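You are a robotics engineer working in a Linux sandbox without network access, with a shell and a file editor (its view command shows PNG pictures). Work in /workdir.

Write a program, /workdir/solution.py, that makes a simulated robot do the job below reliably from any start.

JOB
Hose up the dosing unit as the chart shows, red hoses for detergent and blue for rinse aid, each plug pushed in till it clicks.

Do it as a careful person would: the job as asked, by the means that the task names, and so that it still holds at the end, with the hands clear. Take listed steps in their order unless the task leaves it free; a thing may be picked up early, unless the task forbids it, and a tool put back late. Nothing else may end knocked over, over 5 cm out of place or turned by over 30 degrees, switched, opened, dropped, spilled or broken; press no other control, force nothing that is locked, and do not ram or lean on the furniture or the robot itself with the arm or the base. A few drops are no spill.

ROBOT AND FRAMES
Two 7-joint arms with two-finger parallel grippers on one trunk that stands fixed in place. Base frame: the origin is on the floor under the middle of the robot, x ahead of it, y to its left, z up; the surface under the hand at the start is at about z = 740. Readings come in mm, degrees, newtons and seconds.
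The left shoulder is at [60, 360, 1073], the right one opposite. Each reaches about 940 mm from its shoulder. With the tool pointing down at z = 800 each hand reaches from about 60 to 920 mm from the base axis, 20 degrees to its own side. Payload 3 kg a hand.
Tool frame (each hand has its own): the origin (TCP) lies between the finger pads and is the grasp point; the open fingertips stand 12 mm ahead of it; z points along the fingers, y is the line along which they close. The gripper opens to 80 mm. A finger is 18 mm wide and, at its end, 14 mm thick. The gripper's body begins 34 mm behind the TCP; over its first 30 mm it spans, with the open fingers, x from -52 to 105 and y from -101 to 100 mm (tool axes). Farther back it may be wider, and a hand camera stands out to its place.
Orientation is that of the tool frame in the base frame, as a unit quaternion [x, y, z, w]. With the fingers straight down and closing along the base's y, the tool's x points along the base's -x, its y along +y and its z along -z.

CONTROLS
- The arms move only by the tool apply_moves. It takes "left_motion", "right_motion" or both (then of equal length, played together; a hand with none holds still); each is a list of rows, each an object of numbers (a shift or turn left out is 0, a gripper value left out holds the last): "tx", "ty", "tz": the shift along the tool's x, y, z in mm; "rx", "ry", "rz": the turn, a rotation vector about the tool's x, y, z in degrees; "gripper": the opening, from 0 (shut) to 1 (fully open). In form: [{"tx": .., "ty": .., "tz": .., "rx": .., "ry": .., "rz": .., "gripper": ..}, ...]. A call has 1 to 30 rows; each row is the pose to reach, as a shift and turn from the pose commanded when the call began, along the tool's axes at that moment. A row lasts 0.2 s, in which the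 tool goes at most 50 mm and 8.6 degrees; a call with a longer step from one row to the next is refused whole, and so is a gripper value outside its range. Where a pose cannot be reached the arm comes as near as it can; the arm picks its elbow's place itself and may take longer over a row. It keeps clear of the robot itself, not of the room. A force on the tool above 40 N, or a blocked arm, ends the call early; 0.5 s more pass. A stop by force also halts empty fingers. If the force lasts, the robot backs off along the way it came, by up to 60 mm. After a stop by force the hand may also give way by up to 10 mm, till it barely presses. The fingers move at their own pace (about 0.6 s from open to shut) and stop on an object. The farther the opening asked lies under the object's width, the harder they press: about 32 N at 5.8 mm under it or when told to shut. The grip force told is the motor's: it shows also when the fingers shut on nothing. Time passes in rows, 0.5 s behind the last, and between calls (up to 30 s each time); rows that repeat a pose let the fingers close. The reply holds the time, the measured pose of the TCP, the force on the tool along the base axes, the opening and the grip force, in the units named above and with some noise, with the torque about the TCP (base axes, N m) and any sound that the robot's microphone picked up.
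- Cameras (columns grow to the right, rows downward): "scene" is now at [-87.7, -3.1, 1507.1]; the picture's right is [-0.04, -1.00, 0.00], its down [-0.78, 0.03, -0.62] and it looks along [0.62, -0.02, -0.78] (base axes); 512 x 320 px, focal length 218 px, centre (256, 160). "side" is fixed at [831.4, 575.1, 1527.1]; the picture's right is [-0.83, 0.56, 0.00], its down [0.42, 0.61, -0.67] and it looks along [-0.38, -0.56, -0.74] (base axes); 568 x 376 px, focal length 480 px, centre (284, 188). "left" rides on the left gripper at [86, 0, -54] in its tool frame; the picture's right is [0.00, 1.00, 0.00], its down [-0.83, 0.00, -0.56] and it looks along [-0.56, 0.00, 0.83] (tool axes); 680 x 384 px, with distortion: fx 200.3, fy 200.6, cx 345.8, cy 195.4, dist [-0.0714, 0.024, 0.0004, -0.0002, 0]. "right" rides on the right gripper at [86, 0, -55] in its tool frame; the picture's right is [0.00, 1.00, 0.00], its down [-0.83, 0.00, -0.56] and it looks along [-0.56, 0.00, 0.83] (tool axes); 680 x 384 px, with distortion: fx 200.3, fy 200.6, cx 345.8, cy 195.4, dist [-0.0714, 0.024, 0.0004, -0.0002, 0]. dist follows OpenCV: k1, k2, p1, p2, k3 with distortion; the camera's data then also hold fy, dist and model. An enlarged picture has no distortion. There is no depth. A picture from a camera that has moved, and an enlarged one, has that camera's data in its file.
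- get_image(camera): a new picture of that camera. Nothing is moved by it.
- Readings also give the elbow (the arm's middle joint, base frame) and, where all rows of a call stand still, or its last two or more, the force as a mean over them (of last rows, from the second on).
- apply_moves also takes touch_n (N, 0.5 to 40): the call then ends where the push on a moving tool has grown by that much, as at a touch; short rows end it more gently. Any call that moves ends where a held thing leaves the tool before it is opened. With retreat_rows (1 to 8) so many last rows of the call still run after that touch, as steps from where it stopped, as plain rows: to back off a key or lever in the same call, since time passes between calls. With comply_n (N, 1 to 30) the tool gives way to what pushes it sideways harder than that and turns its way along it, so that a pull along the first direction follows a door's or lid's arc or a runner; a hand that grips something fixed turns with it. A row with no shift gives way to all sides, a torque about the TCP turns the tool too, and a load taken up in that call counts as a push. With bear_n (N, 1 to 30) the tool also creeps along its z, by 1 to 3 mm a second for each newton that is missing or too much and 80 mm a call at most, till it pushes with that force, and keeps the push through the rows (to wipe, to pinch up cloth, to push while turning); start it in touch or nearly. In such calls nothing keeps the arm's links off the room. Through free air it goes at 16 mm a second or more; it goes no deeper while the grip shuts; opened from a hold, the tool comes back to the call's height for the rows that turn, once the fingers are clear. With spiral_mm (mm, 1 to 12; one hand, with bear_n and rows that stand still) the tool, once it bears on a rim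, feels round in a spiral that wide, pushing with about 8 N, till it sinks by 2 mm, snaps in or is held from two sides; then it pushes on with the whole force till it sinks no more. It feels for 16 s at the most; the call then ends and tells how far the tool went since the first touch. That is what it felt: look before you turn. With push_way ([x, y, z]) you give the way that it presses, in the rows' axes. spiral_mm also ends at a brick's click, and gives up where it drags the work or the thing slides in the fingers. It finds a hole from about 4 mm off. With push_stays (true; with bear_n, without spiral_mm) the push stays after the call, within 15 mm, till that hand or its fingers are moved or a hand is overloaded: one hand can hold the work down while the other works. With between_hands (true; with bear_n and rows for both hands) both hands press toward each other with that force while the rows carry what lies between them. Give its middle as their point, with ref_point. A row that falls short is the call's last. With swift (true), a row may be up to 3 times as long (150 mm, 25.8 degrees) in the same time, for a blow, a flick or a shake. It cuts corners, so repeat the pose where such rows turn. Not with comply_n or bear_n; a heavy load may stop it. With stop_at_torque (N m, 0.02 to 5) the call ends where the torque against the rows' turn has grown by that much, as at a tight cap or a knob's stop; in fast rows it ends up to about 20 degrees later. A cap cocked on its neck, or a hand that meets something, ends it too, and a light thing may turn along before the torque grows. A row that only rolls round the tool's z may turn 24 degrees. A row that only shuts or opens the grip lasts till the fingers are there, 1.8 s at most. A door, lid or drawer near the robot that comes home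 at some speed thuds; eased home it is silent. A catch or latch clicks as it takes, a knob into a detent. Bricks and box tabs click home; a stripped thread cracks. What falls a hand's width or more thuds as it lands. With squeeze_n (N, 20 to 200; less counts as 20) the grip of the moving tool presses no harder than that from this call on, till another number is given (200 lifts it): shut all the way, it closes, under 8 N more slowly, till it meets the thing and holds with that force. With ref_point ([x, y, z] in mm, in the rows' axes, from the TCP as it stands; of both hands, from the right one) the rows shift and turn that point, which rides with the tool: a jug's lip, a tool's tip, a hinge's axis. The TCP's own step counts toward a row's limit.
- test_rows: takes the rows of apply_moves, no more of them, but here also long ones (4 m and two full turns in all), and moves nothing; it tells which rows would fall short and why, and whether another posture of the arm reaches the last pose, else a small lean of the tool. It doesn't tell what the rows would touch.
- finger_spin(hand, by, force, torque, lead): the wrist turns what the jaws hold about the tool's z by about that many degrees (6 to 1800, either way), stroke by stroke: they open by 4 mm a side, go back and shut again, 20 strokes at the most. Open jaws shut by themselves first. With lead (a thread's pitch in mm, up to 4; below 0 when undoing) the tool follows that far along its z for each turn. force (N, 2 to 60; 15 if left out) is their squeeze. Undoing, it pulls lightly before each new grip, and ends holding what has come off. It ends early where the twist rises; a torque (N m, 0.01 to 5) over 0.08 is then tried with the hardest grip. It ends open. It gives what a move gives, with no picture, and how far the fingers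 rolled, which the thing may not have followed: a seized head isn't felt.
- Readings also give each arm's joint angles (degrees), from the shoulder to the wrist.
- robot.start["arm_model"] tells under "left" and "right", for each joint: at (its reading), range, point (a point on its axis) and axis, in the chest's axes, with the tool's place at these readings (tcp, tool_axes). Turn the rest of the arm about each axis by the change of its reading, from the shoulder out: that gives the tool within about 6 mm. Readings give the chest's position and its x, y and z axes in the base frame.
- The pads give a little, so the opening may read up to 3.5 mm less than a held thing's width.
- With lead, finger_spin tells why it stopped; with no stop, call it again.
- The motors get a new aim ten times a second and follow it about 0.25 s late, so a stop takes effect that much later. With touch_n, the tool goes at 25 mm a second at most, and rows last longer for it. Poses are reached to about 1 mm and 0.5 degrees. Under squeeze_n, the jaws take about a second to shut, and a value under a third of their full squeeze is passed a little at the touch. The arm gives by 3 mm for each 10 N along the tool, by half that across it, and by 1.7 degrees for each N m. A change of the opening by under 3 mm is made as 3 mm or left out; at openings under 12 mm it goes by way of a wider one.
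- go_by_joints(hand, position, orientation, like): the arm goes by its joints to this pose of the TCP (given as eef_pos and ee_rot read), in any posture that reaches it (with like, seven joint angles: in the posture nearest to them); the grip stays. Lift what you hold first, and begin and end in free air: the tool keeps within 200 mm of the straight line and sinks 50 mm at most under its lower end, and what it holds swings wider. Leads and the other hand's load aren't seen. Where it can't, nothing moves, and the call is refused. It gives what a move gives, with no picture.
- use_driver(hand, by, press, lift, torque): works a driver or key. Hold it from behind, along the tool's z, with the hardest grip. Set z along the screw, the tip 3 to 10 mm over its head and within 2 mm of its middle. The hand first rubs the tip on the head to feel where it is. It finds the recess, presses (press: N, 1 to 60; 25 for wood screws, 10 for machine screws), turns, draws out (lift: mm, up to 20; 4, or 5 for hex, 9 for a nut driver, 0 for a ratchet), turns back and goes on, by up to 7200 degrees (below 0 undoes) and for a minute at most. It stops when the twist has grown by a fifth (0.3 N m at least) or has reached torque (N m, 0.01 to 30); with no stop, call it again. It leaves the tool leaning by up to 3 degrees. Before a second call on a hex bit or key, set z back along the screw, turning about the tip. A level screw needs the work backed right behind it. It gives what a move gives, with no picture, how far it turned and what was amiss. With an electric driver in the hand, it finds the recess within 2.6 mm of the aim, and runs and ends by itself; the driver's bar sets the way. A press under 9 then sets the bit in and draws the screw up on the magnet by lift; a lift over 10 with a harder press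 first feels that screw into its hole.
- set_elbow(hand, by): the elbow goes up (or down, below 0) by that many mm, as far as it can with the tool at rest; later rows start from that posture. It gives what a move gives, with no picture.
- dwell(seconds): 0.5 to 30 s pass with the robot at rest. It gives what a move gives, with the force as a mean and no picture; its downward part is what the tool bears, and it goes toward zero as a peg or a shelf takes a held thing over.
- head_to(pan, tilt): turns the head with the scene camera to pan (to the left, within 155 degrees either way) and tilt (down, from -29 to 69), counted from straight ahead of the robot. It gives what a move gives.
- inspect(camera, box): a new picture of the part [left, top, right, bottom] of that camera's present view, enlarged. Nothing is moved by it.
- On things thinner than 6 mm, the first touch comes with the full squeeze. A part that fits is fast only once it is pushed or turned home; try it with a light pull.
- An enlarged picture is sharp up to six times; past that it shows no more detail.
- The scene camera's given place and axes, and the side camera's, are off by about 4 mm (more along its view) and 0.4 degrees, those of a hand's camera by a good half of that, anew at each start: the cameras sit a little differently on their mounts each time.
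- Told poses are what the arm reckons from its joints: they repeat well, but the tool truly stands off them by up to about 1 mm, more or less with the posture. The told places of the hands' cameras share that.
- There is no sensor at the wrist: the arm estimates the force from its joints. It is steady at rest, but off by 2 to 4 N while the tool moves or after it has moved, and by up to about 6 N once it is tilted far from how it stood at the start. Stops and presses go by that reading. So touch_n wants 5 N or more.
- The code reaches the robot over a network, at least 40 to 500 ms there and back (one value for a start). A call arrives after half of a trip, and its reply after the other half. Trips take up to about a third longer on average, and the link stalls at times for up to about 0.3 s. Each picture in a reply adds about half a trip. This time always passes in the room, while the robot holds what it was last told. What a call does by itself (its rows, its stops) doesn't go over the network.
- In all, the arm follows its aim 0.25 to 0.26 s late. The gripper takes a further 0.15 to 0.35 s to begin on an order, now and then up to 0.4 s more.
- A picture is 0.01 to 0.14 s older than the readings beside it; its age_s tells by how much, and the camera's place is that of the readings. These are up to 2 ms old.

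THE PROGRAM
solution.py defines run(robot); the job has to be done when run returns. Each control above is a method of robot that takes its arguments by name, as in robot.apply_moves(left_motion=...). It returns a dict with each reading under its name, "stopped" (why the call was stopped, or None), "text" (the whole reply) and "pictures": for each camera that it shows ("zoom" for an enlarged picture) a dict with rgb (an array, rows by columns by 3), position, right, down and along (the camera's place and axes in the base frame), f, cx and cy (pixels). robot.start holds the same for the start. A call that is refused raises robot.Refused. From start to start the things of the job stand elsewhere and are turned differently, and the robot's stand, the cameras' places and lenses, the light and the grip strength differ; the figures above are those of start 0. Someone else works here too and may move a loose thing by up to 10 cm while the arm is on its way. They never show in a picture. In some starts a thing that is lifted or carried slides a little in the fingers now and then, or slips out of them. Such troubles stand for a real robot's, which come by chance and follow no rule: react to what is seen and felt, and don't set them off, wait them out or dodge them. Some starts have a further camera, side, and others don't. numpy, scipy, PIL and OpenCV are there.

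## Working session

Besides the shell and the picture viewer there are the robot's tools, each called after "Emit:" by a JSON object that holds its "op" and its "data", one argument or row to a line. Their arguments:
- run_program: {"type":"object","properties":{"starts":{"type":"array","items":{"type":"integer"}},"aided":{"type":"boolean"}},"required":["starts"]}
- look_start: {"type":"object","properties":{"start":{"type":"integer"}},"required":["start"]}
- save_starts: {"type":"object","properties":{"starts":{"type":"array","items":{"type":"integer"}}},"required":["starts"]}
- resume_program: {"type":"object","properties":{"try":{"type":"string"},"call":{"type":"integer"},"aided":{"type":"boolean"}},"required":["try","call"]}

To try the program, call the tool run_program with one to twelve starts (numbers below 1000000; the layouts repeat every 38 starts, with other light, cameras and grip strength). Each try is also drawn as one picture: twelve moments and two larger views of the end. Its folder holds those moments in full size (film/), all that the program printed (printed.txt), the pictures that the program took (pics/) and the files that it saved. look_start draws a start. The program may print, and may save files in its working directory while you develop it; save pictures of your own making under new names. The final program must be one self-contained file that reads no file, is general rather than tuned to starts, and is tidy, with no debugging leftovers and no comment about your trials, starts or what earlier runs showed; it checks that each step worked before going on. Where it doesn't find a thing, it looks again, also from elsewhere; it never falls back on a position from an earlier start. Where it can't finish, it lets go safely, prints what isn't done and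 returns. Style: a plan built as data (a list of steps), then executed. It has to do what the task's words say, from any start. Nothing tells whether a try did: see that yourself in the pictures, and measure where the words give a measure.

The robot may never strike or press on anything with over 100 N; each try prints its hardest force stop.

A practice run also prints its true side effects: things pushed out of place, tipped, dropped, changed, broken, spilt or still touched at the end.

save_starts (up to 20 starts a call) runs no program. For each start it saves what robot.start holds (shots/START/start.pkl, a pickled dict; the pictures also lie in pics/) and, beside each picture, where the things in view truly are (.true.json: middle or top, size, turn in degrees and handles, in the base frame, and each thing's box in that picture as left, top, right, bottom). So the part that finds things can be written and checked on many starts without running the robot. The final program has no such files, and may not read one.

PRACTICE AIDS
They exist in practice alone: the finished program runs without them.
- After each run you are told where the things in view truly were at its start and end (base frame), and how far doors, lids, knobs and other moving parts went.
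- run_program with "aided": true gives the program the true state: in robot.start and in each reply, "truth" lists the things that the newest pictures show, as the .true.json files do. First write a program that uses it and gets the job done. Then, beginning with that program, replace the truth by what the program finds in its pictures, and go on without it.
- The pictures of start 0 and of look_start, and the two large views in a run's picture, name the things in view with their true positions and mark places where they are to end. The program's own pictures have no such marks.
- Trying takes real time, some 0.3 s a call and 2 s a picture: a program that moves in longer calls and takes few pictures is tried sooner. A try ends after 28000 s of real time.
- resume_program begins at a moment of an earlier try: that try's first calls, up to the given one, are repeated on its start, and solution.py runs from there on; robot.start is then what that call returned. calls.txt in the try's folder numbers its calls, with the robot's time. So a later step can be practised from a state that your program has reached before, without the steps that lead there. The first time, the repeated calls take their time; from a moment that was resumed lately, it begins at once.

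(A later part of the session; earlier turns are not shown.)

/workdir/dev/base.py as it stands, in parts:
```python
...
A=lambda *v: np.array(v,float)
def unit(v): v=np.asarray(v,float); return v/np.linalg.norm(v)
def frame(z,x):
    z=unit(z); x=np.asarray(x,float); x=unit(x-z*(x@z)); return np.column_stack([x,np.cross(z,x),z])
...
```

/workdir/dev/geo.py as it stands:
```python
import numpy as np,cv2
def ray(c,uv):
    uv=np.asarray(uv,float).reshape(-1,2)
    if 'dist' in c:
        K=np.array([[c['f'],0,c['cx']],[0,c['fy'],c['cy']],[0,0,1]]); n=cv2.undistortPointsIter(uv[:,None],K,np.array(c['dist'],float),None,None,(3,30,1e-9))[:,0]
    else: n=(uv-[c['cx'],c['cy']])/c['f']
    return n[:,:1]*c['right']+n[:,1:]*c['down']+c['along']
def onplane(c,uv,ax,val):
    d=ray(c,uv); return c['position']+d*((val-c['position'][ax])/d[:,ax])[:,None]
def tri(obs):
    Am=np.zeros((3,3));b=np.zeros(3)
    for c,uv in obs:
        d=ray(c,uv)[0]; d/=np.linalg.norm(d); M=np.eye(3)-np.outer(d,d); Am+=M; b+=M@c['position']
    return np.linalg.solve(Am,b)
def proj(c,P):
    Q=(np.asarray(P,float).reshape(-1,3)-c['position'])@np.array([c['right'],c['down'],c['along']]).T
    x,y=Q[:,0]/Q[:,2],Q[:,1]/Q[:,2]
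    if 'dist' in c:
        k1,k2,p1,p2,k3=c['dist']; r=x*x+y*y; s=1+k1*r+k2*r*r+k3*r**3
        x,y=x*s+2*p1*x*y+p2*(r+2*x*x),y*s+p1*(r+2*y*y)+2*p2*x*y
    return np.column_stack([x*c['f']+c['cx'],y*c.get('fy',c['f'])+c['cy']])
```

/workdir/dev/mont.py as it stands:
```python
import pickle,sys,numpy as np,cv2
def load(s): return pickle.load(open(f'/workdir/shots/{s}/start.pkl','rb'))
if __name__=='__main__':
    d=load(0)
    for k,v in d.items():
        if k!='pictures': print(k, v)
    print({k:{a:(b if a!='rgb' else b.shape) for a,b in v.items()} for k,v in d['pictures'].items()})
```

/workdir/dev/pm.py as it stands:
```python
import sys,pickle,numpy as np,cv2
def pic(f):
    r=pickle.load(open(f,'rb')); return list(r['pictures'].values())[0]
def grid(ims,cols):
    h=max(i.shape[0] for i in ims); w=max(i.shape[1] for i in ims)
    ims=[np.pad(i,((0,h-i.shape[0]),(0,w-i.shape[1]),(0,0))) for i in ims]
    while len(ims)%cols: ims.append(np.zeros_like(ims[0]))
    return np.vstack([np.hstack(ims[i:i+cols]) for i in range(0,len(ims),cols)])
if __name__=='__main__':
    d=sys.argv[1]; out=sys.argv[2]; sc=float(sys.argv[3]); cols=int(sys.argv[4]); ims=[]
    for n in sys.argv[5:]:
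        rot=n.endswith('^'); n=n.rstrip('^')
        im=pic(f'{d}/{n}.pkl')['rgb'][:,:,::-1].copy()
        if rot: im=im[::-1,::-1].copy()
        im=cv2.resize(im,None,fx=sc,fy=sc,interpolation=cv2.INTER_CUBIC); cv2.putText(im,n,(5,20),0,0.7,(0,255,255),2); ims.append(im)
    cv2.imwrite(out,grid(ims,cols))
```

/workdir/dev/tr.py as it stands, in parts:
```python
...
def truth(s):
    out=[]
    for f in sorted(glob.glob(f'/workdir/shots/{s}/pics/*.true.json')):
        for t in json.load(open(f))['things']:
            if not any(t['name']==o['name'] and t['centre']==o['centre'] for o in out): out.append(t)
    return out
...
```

Emit:
{"op": "run_program", "data": {
  "starts": [0],
  "aided": true
}}

```text
start 0: the program ran to its end; ended at 62 s after 60 calls; force stops 1, the hardest at 40 N; side effects: none; picture: runs/004_start0/film.png
truly, at the start (base frame, mm): red hose middle [409.0, 113.0, 744.0]; red hose plug middle [397.0, 377.0, 748.0], turned -74.0 degrees; red hose plug middle [423.0, -151.0, 748.0], turned -95.0 degrees; blue hose middle [440.0, -25.0, 744.0]; blue hose plug middle [451.0, 239.0, 748.0], turned 14.0 degrees; blue hose plug middle [419.0, -287.0, 748.0], turned 49.0 degrees; red hose middle [525.0, -100.0, 746.0]; red hose plug middle [538.0, 162.0, 749.0], turned 83.0 degrees; red hose plug middle [516.0, -361.0, 748.0], turned -9.0 degrees; blue hose middle [519.0, 47.0, 746.0]; blue hose plug middle [554.0, 307.0, 748.0], turned 157.0 degrees; blue hose plug middle [481.0, -212.0, 748.0], turned 30.0 degrees; blanking plug middle [658.0, -235.0, 798.0], turned 90.0 degrees; stacking post middle [478.0, 480.0, 785.0], turned 90.0 degrees; hose chart middle [846.0, 19.0, 903.0], turned -105.0 degrees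; orange marker peg middle [420.0, 509.0, 767.0], turned 90.0 degrees
truly, at the end (base frame, mm): red hose middle [583.0, 81.0, 839.0]; red hose plug middle [650.0, 245.0, 875.0], turned 180.0 degrees; red hose plug middle [429.0, -91.0, 748.0], turned -34.0 degrees; blue hose middle [443.0, -24.0, 744.0]; blue hose plug middle [451.0, 239.0, 748.0], turned -77.0 degrees; blue hose plug middle [419.0, -286.0, 748.0], turned -70.0 degrees; red hose middle [525.0, -100.0, 746.0]; red hose plug middle [538.0, 162.0, 749.0], turned 83.0 degrees; red hose plug middle [516.0, -361.0, 748.0], turned -9.0 degrees; blue hose middle [519.0, 47.0, 746.0]; blue hose plug middle [554.0, 307.0, 748.0], turned 157.0 degrees; blue hose plug middle [481.0, -212.0, 748.0], turned 30.0 degrees; stacking post middle [478.0, 480.0, 785.0], turned 90.0 degrees; orange marker peg middle [420.0, 509.0, 767.0], turned 90.0 degrees; stacking post middle [478.0, 538.0, 785.0], turned 90.0 degrees; red marker peg middle [420.0, 567.0, 767.0], turned 90.0 degrees
90), ('red', [538.0, 162.0, 749.0], 87), ('red', [516.0, -361.0, 748.0], 90), ('blu', [554.0, 307.0, 748.0], 90)]
t=47.9 stop=None pos=[639.8, 108.6, 862.2] F=[0.4, -0.1, 2.7] T=[0.07, 0.33, 0.06] gap=0.0 gf=24.9 q=[90.3, 65.5, -54.2, 102.4, 22.3, 3.4, 48.3] extra=[]
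time: 54.4
left_eef_pos: [431.1, 370.4, 982.6]
left_ee_rot: [0.0, 0.906, 0.001, 0.423]
left_force: [0.1, 2.8, 1.8]
left_mean force: [0.38, 2.73, 3.02]
left_ft_torque: [-0.11, 0.23, -0.04]
left_finger_gap: 31.8
left_gripper_force: 0.1
left_joint angles: [36.2, -42.2, -58.9, 167.8, -134.0, 17.1, 99.3]
left_elbow: [-44.2, 524.1, 1336.0]
right_eef_pos: [642.0, 111.5, 838.8]
right_ee_rot: [0.0, 0.907, 0.001, 0.422]
right_force: [0.0, -1.5, 2.4]
right_mean force: [-1.53, -0.86, 8.45]
right_ft_torque: [0.06, 0.02, 0.18]
right_finger_gap: 0.0
right_gripper_force: 24.5
right_joint angles: [88.8, 68.2, -52.8, 100.2, 22.7, 2.9, 49.4]
right_elbow: [132.0, -50.0, 1144.0]
right joints allow a turn about the tool's z of: [100.0, -320.0]
the right tool went since the first touch: [1.7, 2.7, 0.0]
chest position: [0.2, 0.0, 1073.0]
chest axes: [[1.0, 0.0, 0.0], [0.0, 1.0, 0.0], [0.0, 0.0, 1.0]]
head pan, tilt: [-2.3, 51.6]
stops so far: 1, the hardest at 40 N
stopped in row 3 (right hand): the force on the tool passed its limit at 40 N (the readings are from after the stop); the commanded pose is now the measured one
    [('red', [650.0, 245.0, 875.0], 1), ('blu', [451.0, 239.0, 748.0], 90), ('blu', [419.0, -287.0, 748.0], 90), ('red', [538.0, 162.0, 749.0], 87), ('red', [516.0, -361.0, 748.0], 90), ('blu', [554.0, 307.0, 748.0], 90)]
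t=55.7 stop=None pos=[642.6, 112.2, 839.1] F=[-0.4, -1.7, 1.0] T=[0.15, -0.04, 0.13] gap=31.8 gf=0.1 q=[88.7, 68.2, -52.7, 100.0, 22.7, 2.9, 49.4] extra=[('stops so far', '1, the hardest at 40 N')]
t=57.0 stop=None pos=[562.3, 112.2, 868.8] F=[0.8, -0.6, 0.9] T=[0.11, 0.19, -0.02] gap=31.8 gf=0.1 q=[103.8, 62.9, -58.2, 114.4, 24.2, 3.2, 51.3] extra=[('stops so far', '1, the hardest at 40 N')]
t=61.7 stop=None pos=[400.6, -299.5, 999.1] F=[-0.5, -1.3, 1.4] T=[0.11, 0.2, 0.16] gap=31.8 gf=0.1 q=[157.2, 54.5, -112.6, 173.7, 120.3, 14.7, -66.4] extra=[('stops so far', '1, the hardest at 40 N')]
    [('red', [650.0, 245.0, 875.0], 1), ('red', [429.0, -91.0, 748.0], 90), ('blu', [451.0, 239.0, 748.0], 90), ('blu', [419.0, -286.0, 748.0], 90), ('red', [538.0, 162.0, 749.0], 87), ('red', [516.0, -361.0, 748.0], 90), ('blu', [554.0, 307.0, 748.0], 90), ('blu', [481.0, -212.0, 748.0], 90)]
```

```bash
cd /workdir; cut -c1-330 runs/004_start0/printed.txt | head -75; python3 dev/pm.py runs/004_start0 view/a.png 0.9 3 left0^ left1^ left2^ right0^ right1^ right2^ sideleft sideright side1 side2 sc2 left3^ side3 left4^ left4z^ left5z^ left6z^ sc4
```

```text
t=3.0 stop=None pos=[397.4, 372.4, 876.7] F=[1.2, 0.4, 1.3] T=[-0.17, 0.11, 0.25] gap=31.8 gf=0.2 q=[10.8, -3.5, 1.7, 157.6, -50.3, 52.4, -31.9] extra=[]
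t=4.2 stop=None pos=[397.5, 373.3, 771.9] F=[1.0, -0.6, 1.0] T=[-0.09, 0.2, 0.27] gap=31.8 gf=0.0 q=[10.3, 18.1, -0.3, 151.6, -64.4, 43.8, -14.3] extra=[]
t=6.5 stop=stopped in row 8 (left hand): the force on the tool changed by as much as was asked; the commanded pose now lies on the row's line, as far along as the tool got pos=[397.9, 371.9, 755.1] F=[-1.1, -0.7, 4.3] T=[-0.23, 0.06, 0.14] gap=31.8 gf=0.3 q=[10.6, 21.5, -0.6, 150.2, -66.3, 42.7, -11.9] extra=[]
t=7.2 stop=None pos=[397.6, 372.2, 756.5] F=[-1.4, 0.4, 1.6] T=[-0.18, -0.02, 0.02] gap=31.8 gf=0.0 q=[10.3, 21.1, -0.7, 150.5, -66.2, 42.2, -12.4] extra=[]
t=8.2 stop=None pos=[397.6, 372.3, 756.5] F=[-1.1, 0.4, 1.7] T=[-0.19, -0.01, 0.03] gap=16.8 gf=31.9 q=[10.3, 21.0, -0.7, 150.5, -66.2, 42.2, -12.3] extra=[]
t=9.0 stop=None pos=[397.5, 372.5, 786.4] F=[-1.5, 0.0, -0.7] T=[0.02, -0.04, 0.06] gap=16.8 gf=31.8 q=[10.1, 15.0, 0.3, 152.8, -62.0, 44.8, -16.8] extra=[]
t=12.3 stop=None pos=[422.7, -146.7, 876.6] F=[0.1, -0.3, 1.2] T=[0.29, -0.31, 0.04] gap=31.8 gf=0.1 q=[23.1, 13.1, 19.1, 134.8, -38.5, 66.5, -25.5] extra=[]
t=13.5 stop=None pos=[422.2, -146.4, 772.1] F=[0.4, 0.6, 1.7] T=[0.19, -0.13, -0.04] gap=31.8 gf=0.3 q=[24.9, 28.8, 15.5, 131.1, -47.3, 58.9, -15.4] extra=[]
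t=15.5 stop=stopped in row 7 (right hand): the force on the tool changed by as much as was asked; the commanded pose now lies on the row's line, as far along as the tool got pos=[422.5, -145.6, 760.1] F=[0.7, 0.2, 3.1] T=[0.29, -0.16, -0.01] gap=31.8 gf=0.0 q=[25.3, 30.7, 14.9, 130.4, -48.3, 58.1, -14.3] extra=[]
t=16.3 stop=None pos=[422.6, -146.0, 760.8] F=[0.6, 1.2, 0.6] T=[0.21, -0.03, 0.0] gap=31.8 gf=0.0 q=[25.1, 30.5, 15.1, 130.5, -48.2, 58.1, -15.1] extra=[]
t=17.4 stop=None pos=[422.6, -146.0, 760.8] F=[0.5, 1.1, 0.4] T=[0.22, -0.04, -0.01] gap=16.4 gf=31.8 q=[25.1, 30.5, 15.1, 130.5, -48.2, 58.1, -15.1] extra=[]
t=18.3 stop=None pos=[422.9, -146.9, 787.7] F=[0.0, 1.6, -0.1] T=[0.06, -0.02, -0.11] gap=16.4 gf=31.8 q=[24.3, 26.4, 16.2, 132.0, -45.7, 59.8, -17.3] extra=[]
t=19.7 stop=stopped in row 4 (right hand): the held thing left the tool; the commanded pose is now the measured one pos=[414.7, 339.5, 897.5] F=[-0.3, -0.7, 0.9] T=[-0.02, 0.13, 0.2] gap=16.8 gf=31.9 q=[12.7, -3.4, 5.2, 153.1, -44.4, 57.3, -33.5] extra=[]
t=19.7 stop=stopped in row 4 (right hand): the held thing left the tool; the commanded pose is now the measured one pos=[427.5, -118.2, 897.3] F=[-0.8, 0.8, 0.1] T=[0.19, -0.2, 0.0] gap=0.0 gf=24.8 q=[24.4, 13.6, 20.4, 130.1, -36.2, 70.7, -26.4] extra=[]
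t=27.8 stop=None pos=[480.7, 279.2, 949.9] F=[0.1, 0.7, 2.4] T=[0.07, 0.27, -0.13] gap=16.8 gf=32.1 q=[77.8, -54.7, -80.5, 163.7, -132.9, 47.5, 98.9] extra=[]
t=27.8 stop=None pos=[479.9, -60.0, 949.6] F=[0.3, -0.6, 1.0] T=[0.15, 0.07, 0.12] gap=0.0 gf=24.9 q=[126.4, 40.1, -75.9, 153.1, 24.5, -12.3, 39.1] extra=[]
    [('red', [488.0, 280.0, 946.0], 1), ('red', [416.0, -107.0, 749.0], 90), ('blu', [451.0, 239.0, 748.0], 90), ('blu', [419.0, -288.0, 748.0], 90), ('red', [538.0, 162.0, 749.0], 87), ('red', [516.0, -361.0, 748.0], 90), ('blu', [554.0, 307.0, 748.0], 90), ('blu', [481.0, -212.0, 748.0], 90)]
t=30.6 stop=None pos=[641.0, 245.1, 942.7] F=[-0.4, 0.1, 2.9] T=[0.04, 0.28, -0.04] gap=16.8 gf=31.5 q=[110.4, -55.8, -98.5, 134.4, -129.1, 47.7, 94.6] extra=[]
t=30.6 stop=None pos=[520.3, -59.6, 949.8] F=[-0.6, -1.2, 1.1] T=[0.05, 0.13, 0.19] gap=0.0 gf=25.1 q=[115.8, 39.0, -71.5, 147.8, 21.0, -13.3, 37.6] extra=[]
    [('red', [649.0, 245.0, 938.0], 1), ('red', [426.0, -91.0, 749.0], 86), ('blu', [451.0, 239.0, 748.0], 90), ('red', [538.0, 162.0, 749.0], 87), ('red', [516.0, -361.0, 748.0], 90), ('blu', [554.0, 307.0, 748.0], 90), ('blu', [481.0, -212.0, 748.0], 90)]
t=32.7 stop=None pos=[642.3, 242.7, 898.6] F=[-1.7, 1.4, 3.5] T=[-0.02, 0.27, 0.05] gap=16.8 gf=32.0 q=[114.3, -59.3, -104.4, 133.2, -136.0, 48.5, 97.6] extra=[]
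time: 39.6
left_eef_pos: [641.6, 244.8, 878.7]
left_ee_rot: [0.002, 0.901, 0.004, 0.434]
left_force: [2.4, 1.5, 2.5]
left_mean force: [0.27, 1.52, 12.57]
left_ft_torque: [0.02, 0.32, 0.09]
left_finger_gap: 16.8
left_gripper_force: 31.9
left_joint angles: [115.4, -61.4, -106.8, 133.3, -141.7, 50.2, 100.3]
left_elbow: [255.0, 586.8, 1203.0]
right_eef_pos: [520.4, -59.5, 949.7]
right_ee_rot: [0.0, 0.906, -0.001, 0.423]
right_force: [0.1, -1.1, 0.9]
right_mean force: [-0.6, -1.44, 1.41]
right_ft_torque: [0.18, 0.06, 0.09]
right_finger_gap: 0.0
right_gripper_force: 25.2
right_joint angles: [115.8, 38.9, -71.5, 147.8, 21.0, -13.3, 37.6]
right_elbow: [35.0, -129.0, 1302.0]
left joints allow a turn about the tool's z of: [350.0, -40.0]
the left tool went since the first touch: [-0.4, 2.8, -13.2]
chest position: [0.3, 0.1, 1073.0]
chest axes: [[1.0, 0.0, -0.0001], [0.0, 1.0, -0.0001], [0.0001, 0.0001, 1.0]]
head pan, tilt: [-2.3, 51.6]
heard: snap
stopped in row 3 (left hand): it sank and bears again, or is held from two sides; the commanded pose is now the measured one
    [('red', [650.0, 245.0, 875.0], 1), ('red', [426.0, -91.0, 749.0], 86), ('blu', [451.0, 239.0, 748.0], 90), ('red', [538.0, 162.0, 749.0], 87), ('red', [516.0, -361.0, 748.0], 90), ('blu', [554.0, 307.0, 748.0], 90), ('blu', [481.0, -212.0, 748.0], 90)]
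t=40.9 stop=None pos=[641.5, 244.8, 878.7] F=[1.5, 1.4, 2.4] T=[0.09, 0.27, 0.09] gap=31.8 gf=0.1 q=[115.4, -61.4, -106.8, 133.3, -141.7, 50.2, 100.3] extra=[]
t=42.0 stop=None pos=[561.7, 245.0, 907.8] F=[-0.6, 0.4, 2.4] T=[0.19, 0.11, 0.14] gap=31.8 gf=0.1 q=[103.2, -55.8, -97.0, 148.1, -137.4, 52.1, 102.8] extra=[]
t=44.6 stop=None pos=[430.8, 370.6, 982.2] F=[0.1, 2.6, 3.2] T=[-0.05, 0.27, 0.02] gap=31.8 gf=0.1 q=[36.1, -42.1, -58.9, 167.8, -134.1, 17.0, 99.4] extra=[]
t=46.7 stop=None pos=[639.5, 108.5, 906.1] F=[-1.1, -1.6, 1.3] T=[0.23, 0.1, 0.1] gap=0.0 gf=24.8 q=[92.3, 60.9, -56.9, 104.3, 21.2, 6.0, 46.2] extra=[]
    [('red', [650.0, 245.0, 875.0], 1), ('blu', [451.0, 239.0, 748.0], 90), ('blu', [419.0, -287.0, 748.0], 90), ('red', [538.0, 162.0, 749.0], 87), ('red', [516.0, -361.0, 748.0], 90), ('blu', [554.0, 307.0, 748.0], 90)]
t=47.9 stop=None pos=[639.8, 108.6, 862.2] F=[0.4, -0.1, 2.7] T=[0.07, 0.33, 0.06] gap=0.0 gf=24.9 q=[90.3, 65.5, -54.2, 102.4, 22.3, 3.4, 48.3] extra=[]
time: 54.4
left_eef_pos: [431.1, 370.4, 982.6]
left_ee_rot: [0.0, 0.906, 0.001, 0.423]
left_force: [0.1, 2.8, 1.8]
left_mean force: [0.38, 2.73, 3.02]
left_ft_torque: [-0.11, 0.23, -0.04]
left_finger_gap: 31.8
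left_gripper_force: 0.1
left_joint angles: [36.2, -42.2, -58.9, 167.8, -134.0, 17.1, 99.3]
left_elbow: [-44.2, 524.1, 1336.0]
right_eef_pos: [642.0, 111.5, 838.8]
right_ee_rot: [0.0, 0.907, 0.001, 0.422]
right_force: [0.0, -1.5, 2.4]
right_mean force: [-1.53, -0.86, 8.45]
right_ft_torque: [0.06, 0.02, 0.18]
right_finger_gap: 0.0
right_gripper_force: 24.5
right_joint angles: [88.8, 68.2, -52.8, 100.2, 22.7, 2.9, 49.4]
right_elbow: [132.0, -50.0, 1144.0]
right joints allow a turn about the tool's z of: [100.0, -320.0]
the right tool went since the first touch: [1.7, 2.7, 0.0]
```

View /workdir/view/a.png

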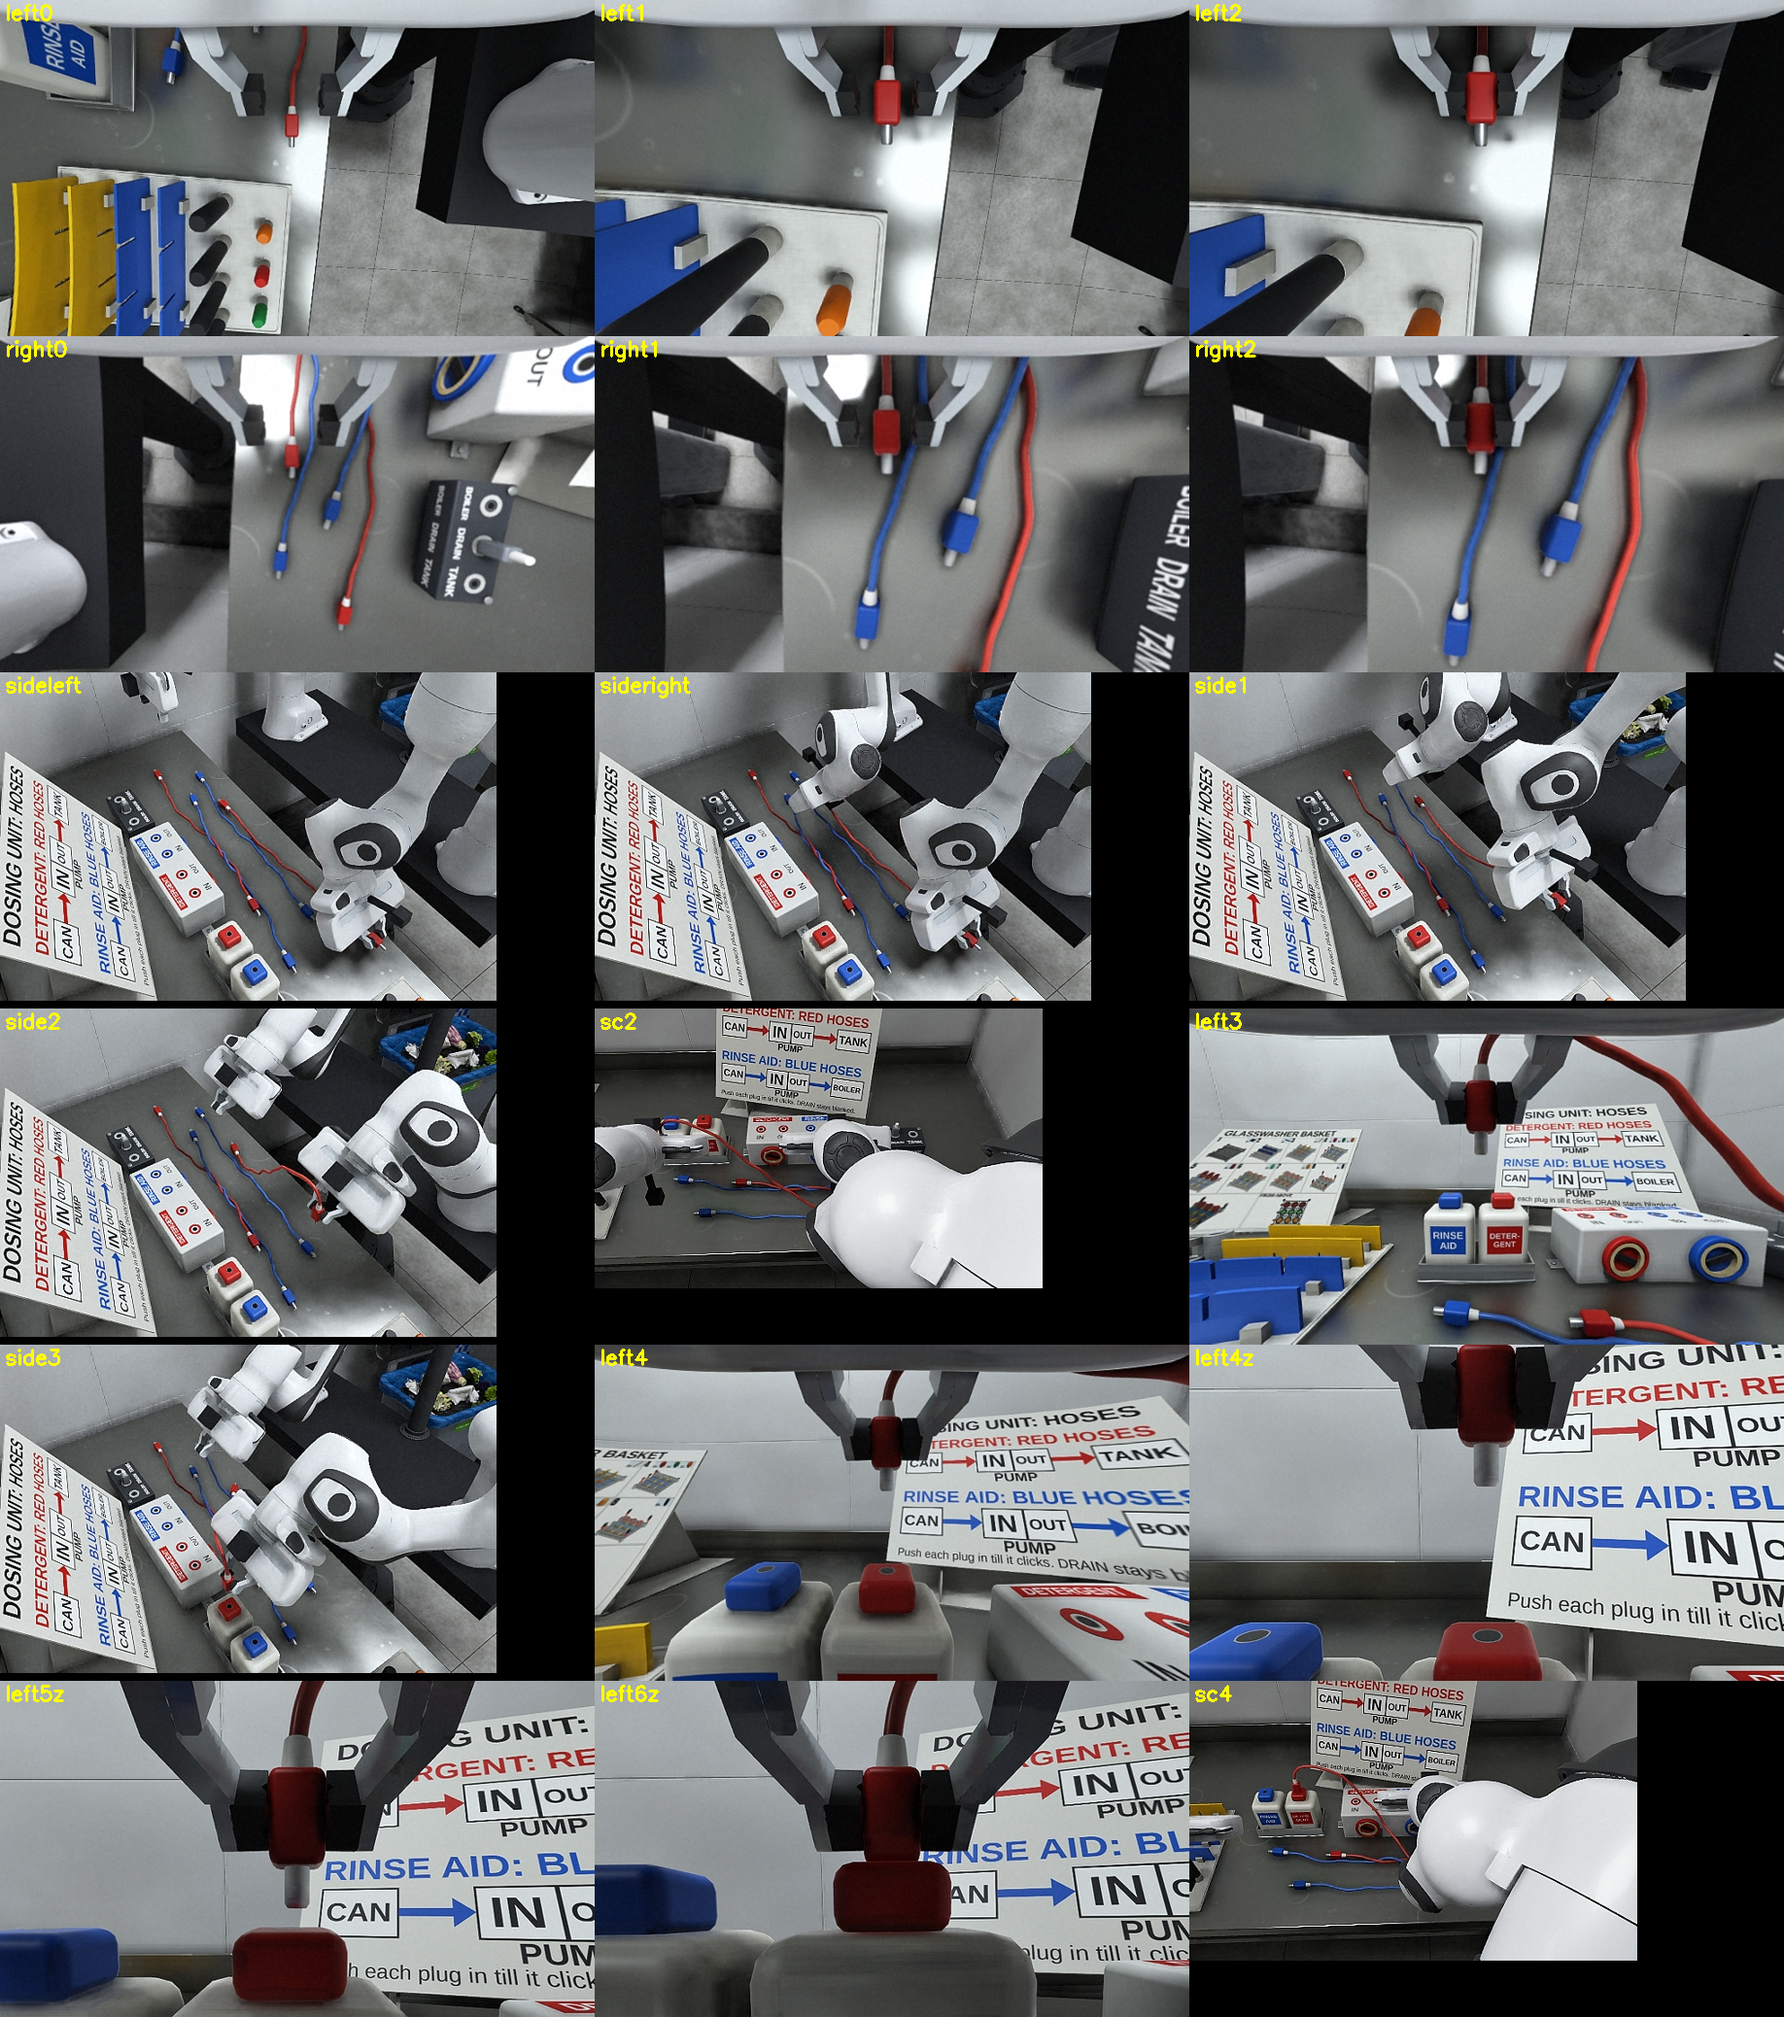

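```bash
cd /workdir; cat > dev/kin.py <<'E'
import sys; sys.path.insert(0,'/workdir/dev')
import numpy as np, math
from base import *
from mont import load
class Arm:
    def __init__(s,start,h):
        m=start['arm_model'][h]; c=np.array(start['chest position'])
        s.at=np.array(m['at']); s.lo,s.hi=np.array(m['range']).T
        s.pt=np.array(m['point'])+c; s.ax=np.array(m['axis']); s.ax/=np.linalg.norm(s.ax,axis=1)[:,None]
        s.tcp=np.array(m['tcp'])+c; s.R0=np.array(m['tool_axes']).T
    def fk(s,q):
        Rs=Rot.from_rotvec(s.ax*np.radians(q-s.at)[:,None]).as_matrix()
        R=np.eye(3); t=np.zeros(3); P=[];W=[]
        for i in range(7):
            P.append(R@s.pt[i]+t); W.append(R@s.ax[i])
            t=t+R@(s.pt[i]-Rs[i]@s.pt[i]); R=R@Rs[i]
        return R@s.tcp+t,R@s.R0,np.array(P),np.array(W)
    def ik(s,p,R,q,n=60):
        q=np.array(q,float)
        for _ in range(n):
            a,B,P,W=s.fk(q); e=np.r_[(p-a)/300,Rot.from_matrix(R@B.T).as_rotvec()]
            if np.abs(e).max()<1e-4: return q
            J=np.vstack([np.cross(W,a-P).T/300,W.T])
            d=J.T@np.linalg.solve(J@J.T+1e-3*np.eye(6),e); d*=min(1,0.4/np.abs(d).max())
            q=np.clip(q+np.degrees(d),s.lo,s.hi)
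        return None
    def sig(s,q):
        a,B,P,W=s.fk(q); return np.linalg.svd(np.vstack([np.cross(W,a-P).T/300,W.T]))[1][-1]
Z=A(0,0,1)
def hold(axis,up,th=41):
    TH=math.radians(th); axis=unit(axis); up=unit(up-axis*(up@axis))
    return frame(axis*math.sin(TH)-up*math.cos(TH),axis*math.cos(TH)+up*math.sin(TH))
def head(d): return A(math.cos(math.radians(d)),math.sin(math.radians(d)),0)
E
cat > dev/t2.py <<'E'
import sys; sys.path.insert(0,'dev')
from kin import *; from geo import *
np.set_printoptions(precision=0,suppress=True,linewidth=200)
st=load(0)
def S(u,v,oy=0): return (679-((u+.5)/1.4-.5),383-((v-oy+.5)/1.4-.5))
print('wall',onplane(st['pictures']['right'],[S(620,178),S(820,535),S(700,320)],2,740))
print('table front',onplane(st['pictures']['scene'],[(60+300/1.6,10+307/1.6),(60+505/1.6,10+297/1.6)],2,740))
print('tray',onplane(st['pictures']['left'],[S(207,470),S(303,233)],2,750))
a=Arm(st,'right'); print(a.fk(np.array([90.3, 65.5, -54.2, 102.4, 22.3, 3.4, 48.3]))[:2], a.fk(np.array([90.3, 65.5, -54.2, 102.4, 22.3, 3.4, 48.3]))[2][3])
rng=np.random.default_rng(0)
def fam(h,p,psi):
    a=Arm(st,h); R=hold(-Z,-head(psi)); out=[]
    for i in range(150):
        q=a.ik(p,R,rng.uniform(a.lo,a.hi))
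        if q is None: continue
        if q[1]<0: 
            q2=q.copy(); q2[0]-=180*np.sign(q[0]); q2[1]*=-1; q2[2]-=180*np.sign(q[2])
        P=a.fk(q)[2]; out.append((P[3],q,a.sig(q),np.minimum(q-a.lo,a.hi-q)[3:].min(),P[5]))
    out=[o for o in out if o[0][2]>1080]
    out.sort(key=lambda o:(int(o[1][4]//60),o[0][1])); print(h,p,psi); last=None
    for e,q,sg,m,w in out:
        if last is None or np.linalg.norm(e-last)>60: print('   elbow',e,'wrist',w,'q',q,'sig %.2f margin %.0f'%(sg,m)); last=e
fam('right',A(550,-185,802),25); fam('right',A(650,-285,802),25)
fam('right',A(550,-285,802),60)
E
python3 dev/t2.py
```

```text
wall [[ 883. -541.  740.]
 [ 381. -565.  740.]
 [ 588. -561.  740.]]
table front [[ 314.   14.  740.]
 [ 321. -495.  740.]]
tray [[391. 447. 750.]
 [704. 449. 750.]]
(array([640., 109., 863.]), array([[-1., -0.,  1.],
       [ 0.,  1.,  0.],
       [-1.,  0., -1.]])) [ 125.  -52. 1160.]
right [ 550. -185.  802.] 25
   elbow [ 255. -616. 1131.] wrist [ 443. -332.  934.] q [ 114.  -73. -115.  138. -157.   39.   87.] sig 0.41 margin 7
   elbow [ 277. -567. 1203.] wrist [ 458. -322.  955.] q [ -58.   59.   61.  137. -161.   33.  105.] sig 0.41 margin 3
   elbow [ 214. -211. 1319.] wrist [ 439. -193.  997.] q [  56.   28.  -33.  136.  163.   31. -153.] sig 0.34 margin 1
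   elbow [ 148. -110. 1264.] wrist [ 409. -172.  976.] q [ -94.  -45.  123.  138.  157.   39. -126.] sig 0.41 margin 7
   elbow [ 111.  -71. 1217.] wrist [ 394. -168.  963.] q [  95.   56.  -62.  140.  156.   44. -113.] sig 0.43 margin 8
   elbow [  62.  -41. 1141.] wrist [ 378. -169.  946.] q [103.  72. -66. 142. 156.  50. -97.] sig 0.45 margin 8
right [ 650. -285.  802.] 25
   elbow [ 273. -587. 1173.] wrist [ 548. -430.  940.] q [ -60.   64.   57.  117. -157.   15.   92.] sig 0.33 margin 7
   elbow [ 303. -451. 1272.] wrist [ 569. -350. 1002.] q [ -31.   40.   36.  116.  162.   13. -197.] sig 0.28 margin 2
   elbow [ 300. -386. 1293.] wrist [ 556. -318. 1004.] q [ -13.   34.   19.  119.  150.   18. -174.] sig 0.26 margin 14
   elbow [ 289. -309. 1300.] wrist [ 539. -294.  998.] q [  15.   31.   -8.  122.  143.   26. -154.] sig 0.29 margin 21
   elbow [ 257. -181. 1263.] wrist [ 512. -274.  979.] q [-125.  -44.  133.  126.  141.   41. -129.] sig 0.39 margin 23
   elbow [ 230. -117. 1211.] wrist [ 498. -269.  967.] q [-111.  -57.  120.  128.  143.   51. -116.] sig 0.44 margin 21
   elbow [ 206.  -80. 1156.] wrist [ 487. -268.  956.] q [-104.  -69.  114.  129.  146.   58. -106.] sig 0.48 margin 18
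   elbow [ 182.  -58. 1096.] wrist [ 478. -269.  946.] q [ 82.  81. -69. 131. 150.  64. -97.] sig 0.51 margin 14
right [ 550. -285.  802.] 60
   elbow [ 261. -599. 1170.] wrist [ 537. -477.  919.] q [ -62.   63.   52.  116. -164.  -15.   73.] sig 0.39 margin 0
   elbow [ 173. -666. 1096.] wrist [ 417. -450.  876.] q [-82.  78.  57. 137. -87.  10. -22.] sig 0.17 margin 37
   elbow [ 214. -633. 1166.] wrist [ 403. -433.  885.] q [-72.  64.  51. 140. -63.  -4. -37.] sig 0.18 margin 29
   elbow [ 271. -574. 1201.] wrist [ 469. -482.  875.] q [ 125.  -55. -143.  126. -109.  -21.   18.] sig 0.13 margin 12
   elbow [ 299. -517. 1230.] wrist [ 456. -477.  872.] q [-39.  47.  22. 128. -92. -33.   9.] sig 0.15 margin 0
   elbow [ 216. -630. 1171.] wrist [ 400. -429.  888.] q [ 108.  -63. -129.  141.  -57.   -5.  -42.] sig 0.20 margin 28
   elbow [ 240. -586. 1226.] wrist [ 458. -355.  995.] q [ -67.   56.   68.  139.   71.   -2. -150.] sig 0.15 margin 31
   elbow [ 253. -515. 1286.] wrist [ 471. -358. 1000.] q [ 125.  -40. -124.  137.   89.   14. -159.] sig 0.19 margin 37
   elbow [ 259. -433. 1322.] wrist [ 469. -357.  999.] q [ -32.   27.   33.  137.   97.   29. -157.] sig 0.29 margin 37
   elbow [ 259. -363. 1332.] wrist [ 465. -356.  998.] q [  -2.   23.    2.  138.  102.   41. -155.] sig 0.37 margin 36
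   elbow [ 256. -288. 1324.] wrist [ 460. -355.  996.] q [-148.  -26.  148.  138.  107.   53. -151.] sig 0.44 margin 36
   elbow [ 247. -207. 1293.] wrist [ 454. -354.  993.] q [-124.  -38.  125.  140.  114.   67. -146.] sig 0.48 margin 34
   elbow [ 236. -149. 1250.] wrist [ 447. -354.  990.] q [  66.   50.  -64.  141.  119.   78. -142.] sig 0.49 margin 33
   elbow [ 258. -604. 1164.] wrist [ 553. -448.  957.] q [ 116.  -66. -119.  116.  164.  -15.  107.] sig 0.42 margin 0
   elbow [ 231. -133. 1233.] wrist [ 445. -354.  989.] q [  68.   54.  -66.  141.  121.   82. -140.] sig 0.50 margin 33
   elbow [ 212.  -85. 1162.] wrist [ 435. -354.  983.] q [  75.   69.  -72.  143.  130.   94. -133.] sig 0.51 margin 31
   elbow [ 192.  -61. 1090.] wrist [ 426. -356.  976.] q [-100.  -83.  106.  144.  139.  104. -125.] sig 0.50 margin 25
```

```bash
cd /workdir; cat > dev/t3.py <<'E'
import sys; sys.path.insert(0,'dev')
from geo import *; from pm import *; from mont import load
np.set_printoptions(precision=1,suppress=True)
D='runs/003_start0/'
l1,r1,l1z,r2,r1z,l2z,s1=[pic(D+n+'.pkl') for n in 'l1 r1 l1z r2 r1z l2z s1z'.split()]
def R(u,v,ox=0,oy=0,H=384): return (679-((u-ox+.5)/1.3-.5),H-1-((v-oy+.5)/1.3-.5))
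B=np.array([658,-235,0])
print('block top',onplane(r1,[R(392,693,0,500),R(552,693,0,500),R(383,752,0,500),R(571,752,0,500)],2,785)-B)
print('block front',onplane(r1z,[R(1131,543,884,500,385),R(1635,541,884,500,385)],2,785)-B)
print('pump top',onplane(l1,[R(418,202),R(668,204),R(416,290),R(708,286)],2,826)-B)
print('dial',onplane(l1z,[R(1348,235,884,0,385),R(1506,228,884,0,385),R(1425,263,884,0,385)],0,594)-B)
print('can tray',onplane(l2z,[R(272,1022,0,1000,385),R(637,1021,0,1000,385)],2,740)-B,onplane(l1,[R(370,242)],2,760)-B)
print('can body',onplane(l1,[R(165,250),R(243,250),R(256,250),R(337,250),R(300,258),R(330,208)],2,843)-B)
E
python3 dev/t3.py
cat > dev/stats.py <<'E'
import sys; sys.path.insert(0,'/workdir/dev')
from kin import *; from tr import truth
def box(lo,hi,n=7):
    g=np.stack(np.meshgrid(*[np.linspace(a,b,max(2,int((b-a)/n)+1)) for a,b in zip(lo,hi)]),-1).reshape(-1,3)
    return g[((g==lo)|(g==hi)).any(1)]
HAND=np.vstack([box((-17,-92,-45),(17,92,-37)),box((-24,-101,-100),(24,101,-46)),box((-52,-14,-82),(-28,14,-41)),box((75,-14,-82),(106,14,-46)),box((-44,-44,-160),(44,44,-104),14)])
FING=np.vstack([box((-9,13,-10),(9,27,12)),box((-9,-27,-10),(9,-13,12)),box((-11,20,-37),(11,40,-10)),box((-11,-40,-37),(11,-20,-10))])
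FIX=[((-46,-76,0),(22,76,785)),((-9,-9,0),(9,9,823)),((-56,133,0),(36,375,826)),((-66,160,755),(-50,348,815)),((-45,441,0),(30,596,845)),((-25,463,0),(10,574,863)),((-55,433,0),(40,604,760))]
def clear(P,b):
    d=1e9
    for lo,hi in FIX:
        lo=np.array(lo)+b;hi=np.array(hi)+b; d=min(d,np.linalg.norm(np.maximum(0,np.maximum(lo-P,P-hi)),axis=1).min())
    return d
def plugs(s):
    T=truth(s); b=[t for t in T if t['name']=='blanking plug'][0]['centre']; b=A(b[0],b[1],0); out=[]
    import json
    T=json.load(open(f'/workdir/shots/{s}/pics/000_scene.true.json'))['things']
    for i,t in enumerate(T):
        if t['name'].endswith(' hose'):
            C=np.array(t['corners']); pr=[]
            for u in T[i+1:i+3]:
                c=np.array(u['centre']); e=C[np.argmin(np.linalg.norm(C-c,axis=1))]; a=c-e; a[2]=0; pr.append((c,unit(a)))
            out.append((t['name'],pr))
    return b,out
if __name__=='__main__':
  from collections import Counter
  cnt=Counter()
  for s in range(38):
    b,H=plugs(s); line=[]
    for n,pr in H:
        code=''
        for c,a in pr:
            def test(th,ro,al,z):
                ax=Rot.from_rotvec(Z*al,degrees=True).apply(a); R=hold(ax,Rot.from_rotvec(ax*ro,degrees=True).apply(Z),th); p=c-a*3; p[2]=c[2]-748+z
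                P=HAND@R.T+p
                return min(clear(P,b),clear(FING@R.T+p,b),P[:,2].min()-742)
            if test(41,0,0,757)>5: code+='T'; continue
            if any(test(th,0,0,759)>5 for th in (0,-15,15,-25,25)): code+='S'; continue
            if any(test(th,ro,al,759)>5 for th in (0,-20,20) for ro in (-12,0,12) for al in(-20,0,20)): code+='s'; continue
            code+='-'
        line.append(n[0]+':'+code+'%4.0f'%np.linalg.norm(pr[0][0]-pr[1][0])); cnt[code]+=1
    print(s,'  '.join(line))
  print(cnt)
E
python3 dev/stats.py
```

```text
block top [[ 26.7  73.  785. ]
 [ 27.3 -75.1 785. ]
 [-37.2  74.3 785. ]
 [-37.5 -73.4 785. ]]
block front [[-39.6  75.1 785. ]
 [-39.  -72.4 785. ]]
pump top [[ 34.8 378.  826. ]
 [ 33.8 121.1 826. ]
 [-58.9 376.7 826. ]
 [-58.  135.6 826. ]]
dial [[-64.  346.9 785.8]
 [-64.  287.  793.3]
 [-64.  310.7 749.3]]
can tray [[-47.3 603.4 740. ]
 [-47.2 434.4 740. ]] [[ 32.7 438.5 760. ]]
can body [[-32.5 585.  843. ]
 [-32.4 517.6 843. ]
 [-32.4 506.5 843. ]
 [-32.4 439.4 843. ]
 [-39.9 467.5 843. ]
 [ 12.1 455.1 843. ]]
0 r:TT 529  b:TT 527  r:-S 523  b:-T 524
1 r:TT 407  b:TT 521  r:-S 518  b:s- 520
2 r:TT 528  b:TT 505  r:-S 528  b:sT 527
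3 r:TT 527  b:TT 527  r:-S 527  b:-- 526
4 r:-T 525  b:TT 521  r:-S 527  b:TS 527
5 r:TT 491  b:TT 526  r:-S 527  b:-S 527
6 r:TT 527  b:TT 527  r:-T 523  b:-S 526
7 r:TT 527  b:TT 527  r:-S 527  b:-T 527
8 r:TT 527  b:TT 527  r:-S 528  b:-S 527
9 r:TT 527  b:TT 529  r:-S 527  b:SS 526
10 r:TT 528  b:TT 527  r:-s 526  b:s- 508
11 r:TT 527  b:TT 529  r:-S 524  b:-- 530
12 r:TT 528  b:TT 527  r:-- 528  b:TT 528
13 r:TT 527  b:-T 528  r:-T 527  b:TS 528
14 r:TT 527  b:TT 527  r:-S 528  b:sS 527
15 r:TT 527  b:TT 527  r:-s 527  b:TT 527
16 r:TT 527  b:TT 528  r:-S 523  b:SS 524
17 r:TT 523  b:TT 527  r:-S 527  b:S- 527
18 r:TT 527  b:TT 527  r:-S 527  b:sT 527
19 r:TT 527  b:TT 527  r:-S 527  b:TS 527
20 r:-T 528  b:TT 521  r:sS 529  b:Ts 529
21 r:TT 527  b:TT 528  r:-S 527  b:-S 527
22 r:TT 527  b:-- 528  r:sS 527  b:TT 527
23 r:TT 527  b:-T 526  r:ss 524  b:SS 521
24 r:TT 527  b:s- 527  r:sS 527  b:TT 527
25 r:TT 527  b:TT 527  r:s- 529  b:TS 511
26 r:TT 527  b:TT 518  r:sT 522  b:-- 528
27 r:TT 527  b:TT 512  r:-T 527  b:TT 529
28 r:TT 527  b:TT 525  r:-s 526  b:T- 512
29 r:TT 527  b:T- 522  r:sT 526  b:TS 516
30 r:TT 527  b:-T 510  r:-T 497  b:sS 517
31 r:TT 527  b:-T 520  r:ss 517  b:TS 527
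32 r:TT 527  b:-s 525  r:s- 520  b:TT 527
33 r:TT 528  b:TT 525  r:-S 521  b:SS 517
34 r:TT 522  b:TT 517  r:sS 526  b:s- 528
35 r:TT 527  b:TT 527  r:-T 528  b:-- 527
36 r:TT 522  b:TT 525  r:-S 527  b:-S 527
37 r:TT 527  b:-T 527  r:-T 520  b:-S 525
Counter({'TT': 71, '-S': 24, '-T': 15, 's-': 6, '--': 6, 'TS': 6, 'sS': 6, 'sT': 4, 'SS': 4, '-s': 4, 'ss': 2, 'T-': 2, 'S-': 1, 'Ts': 1})
```

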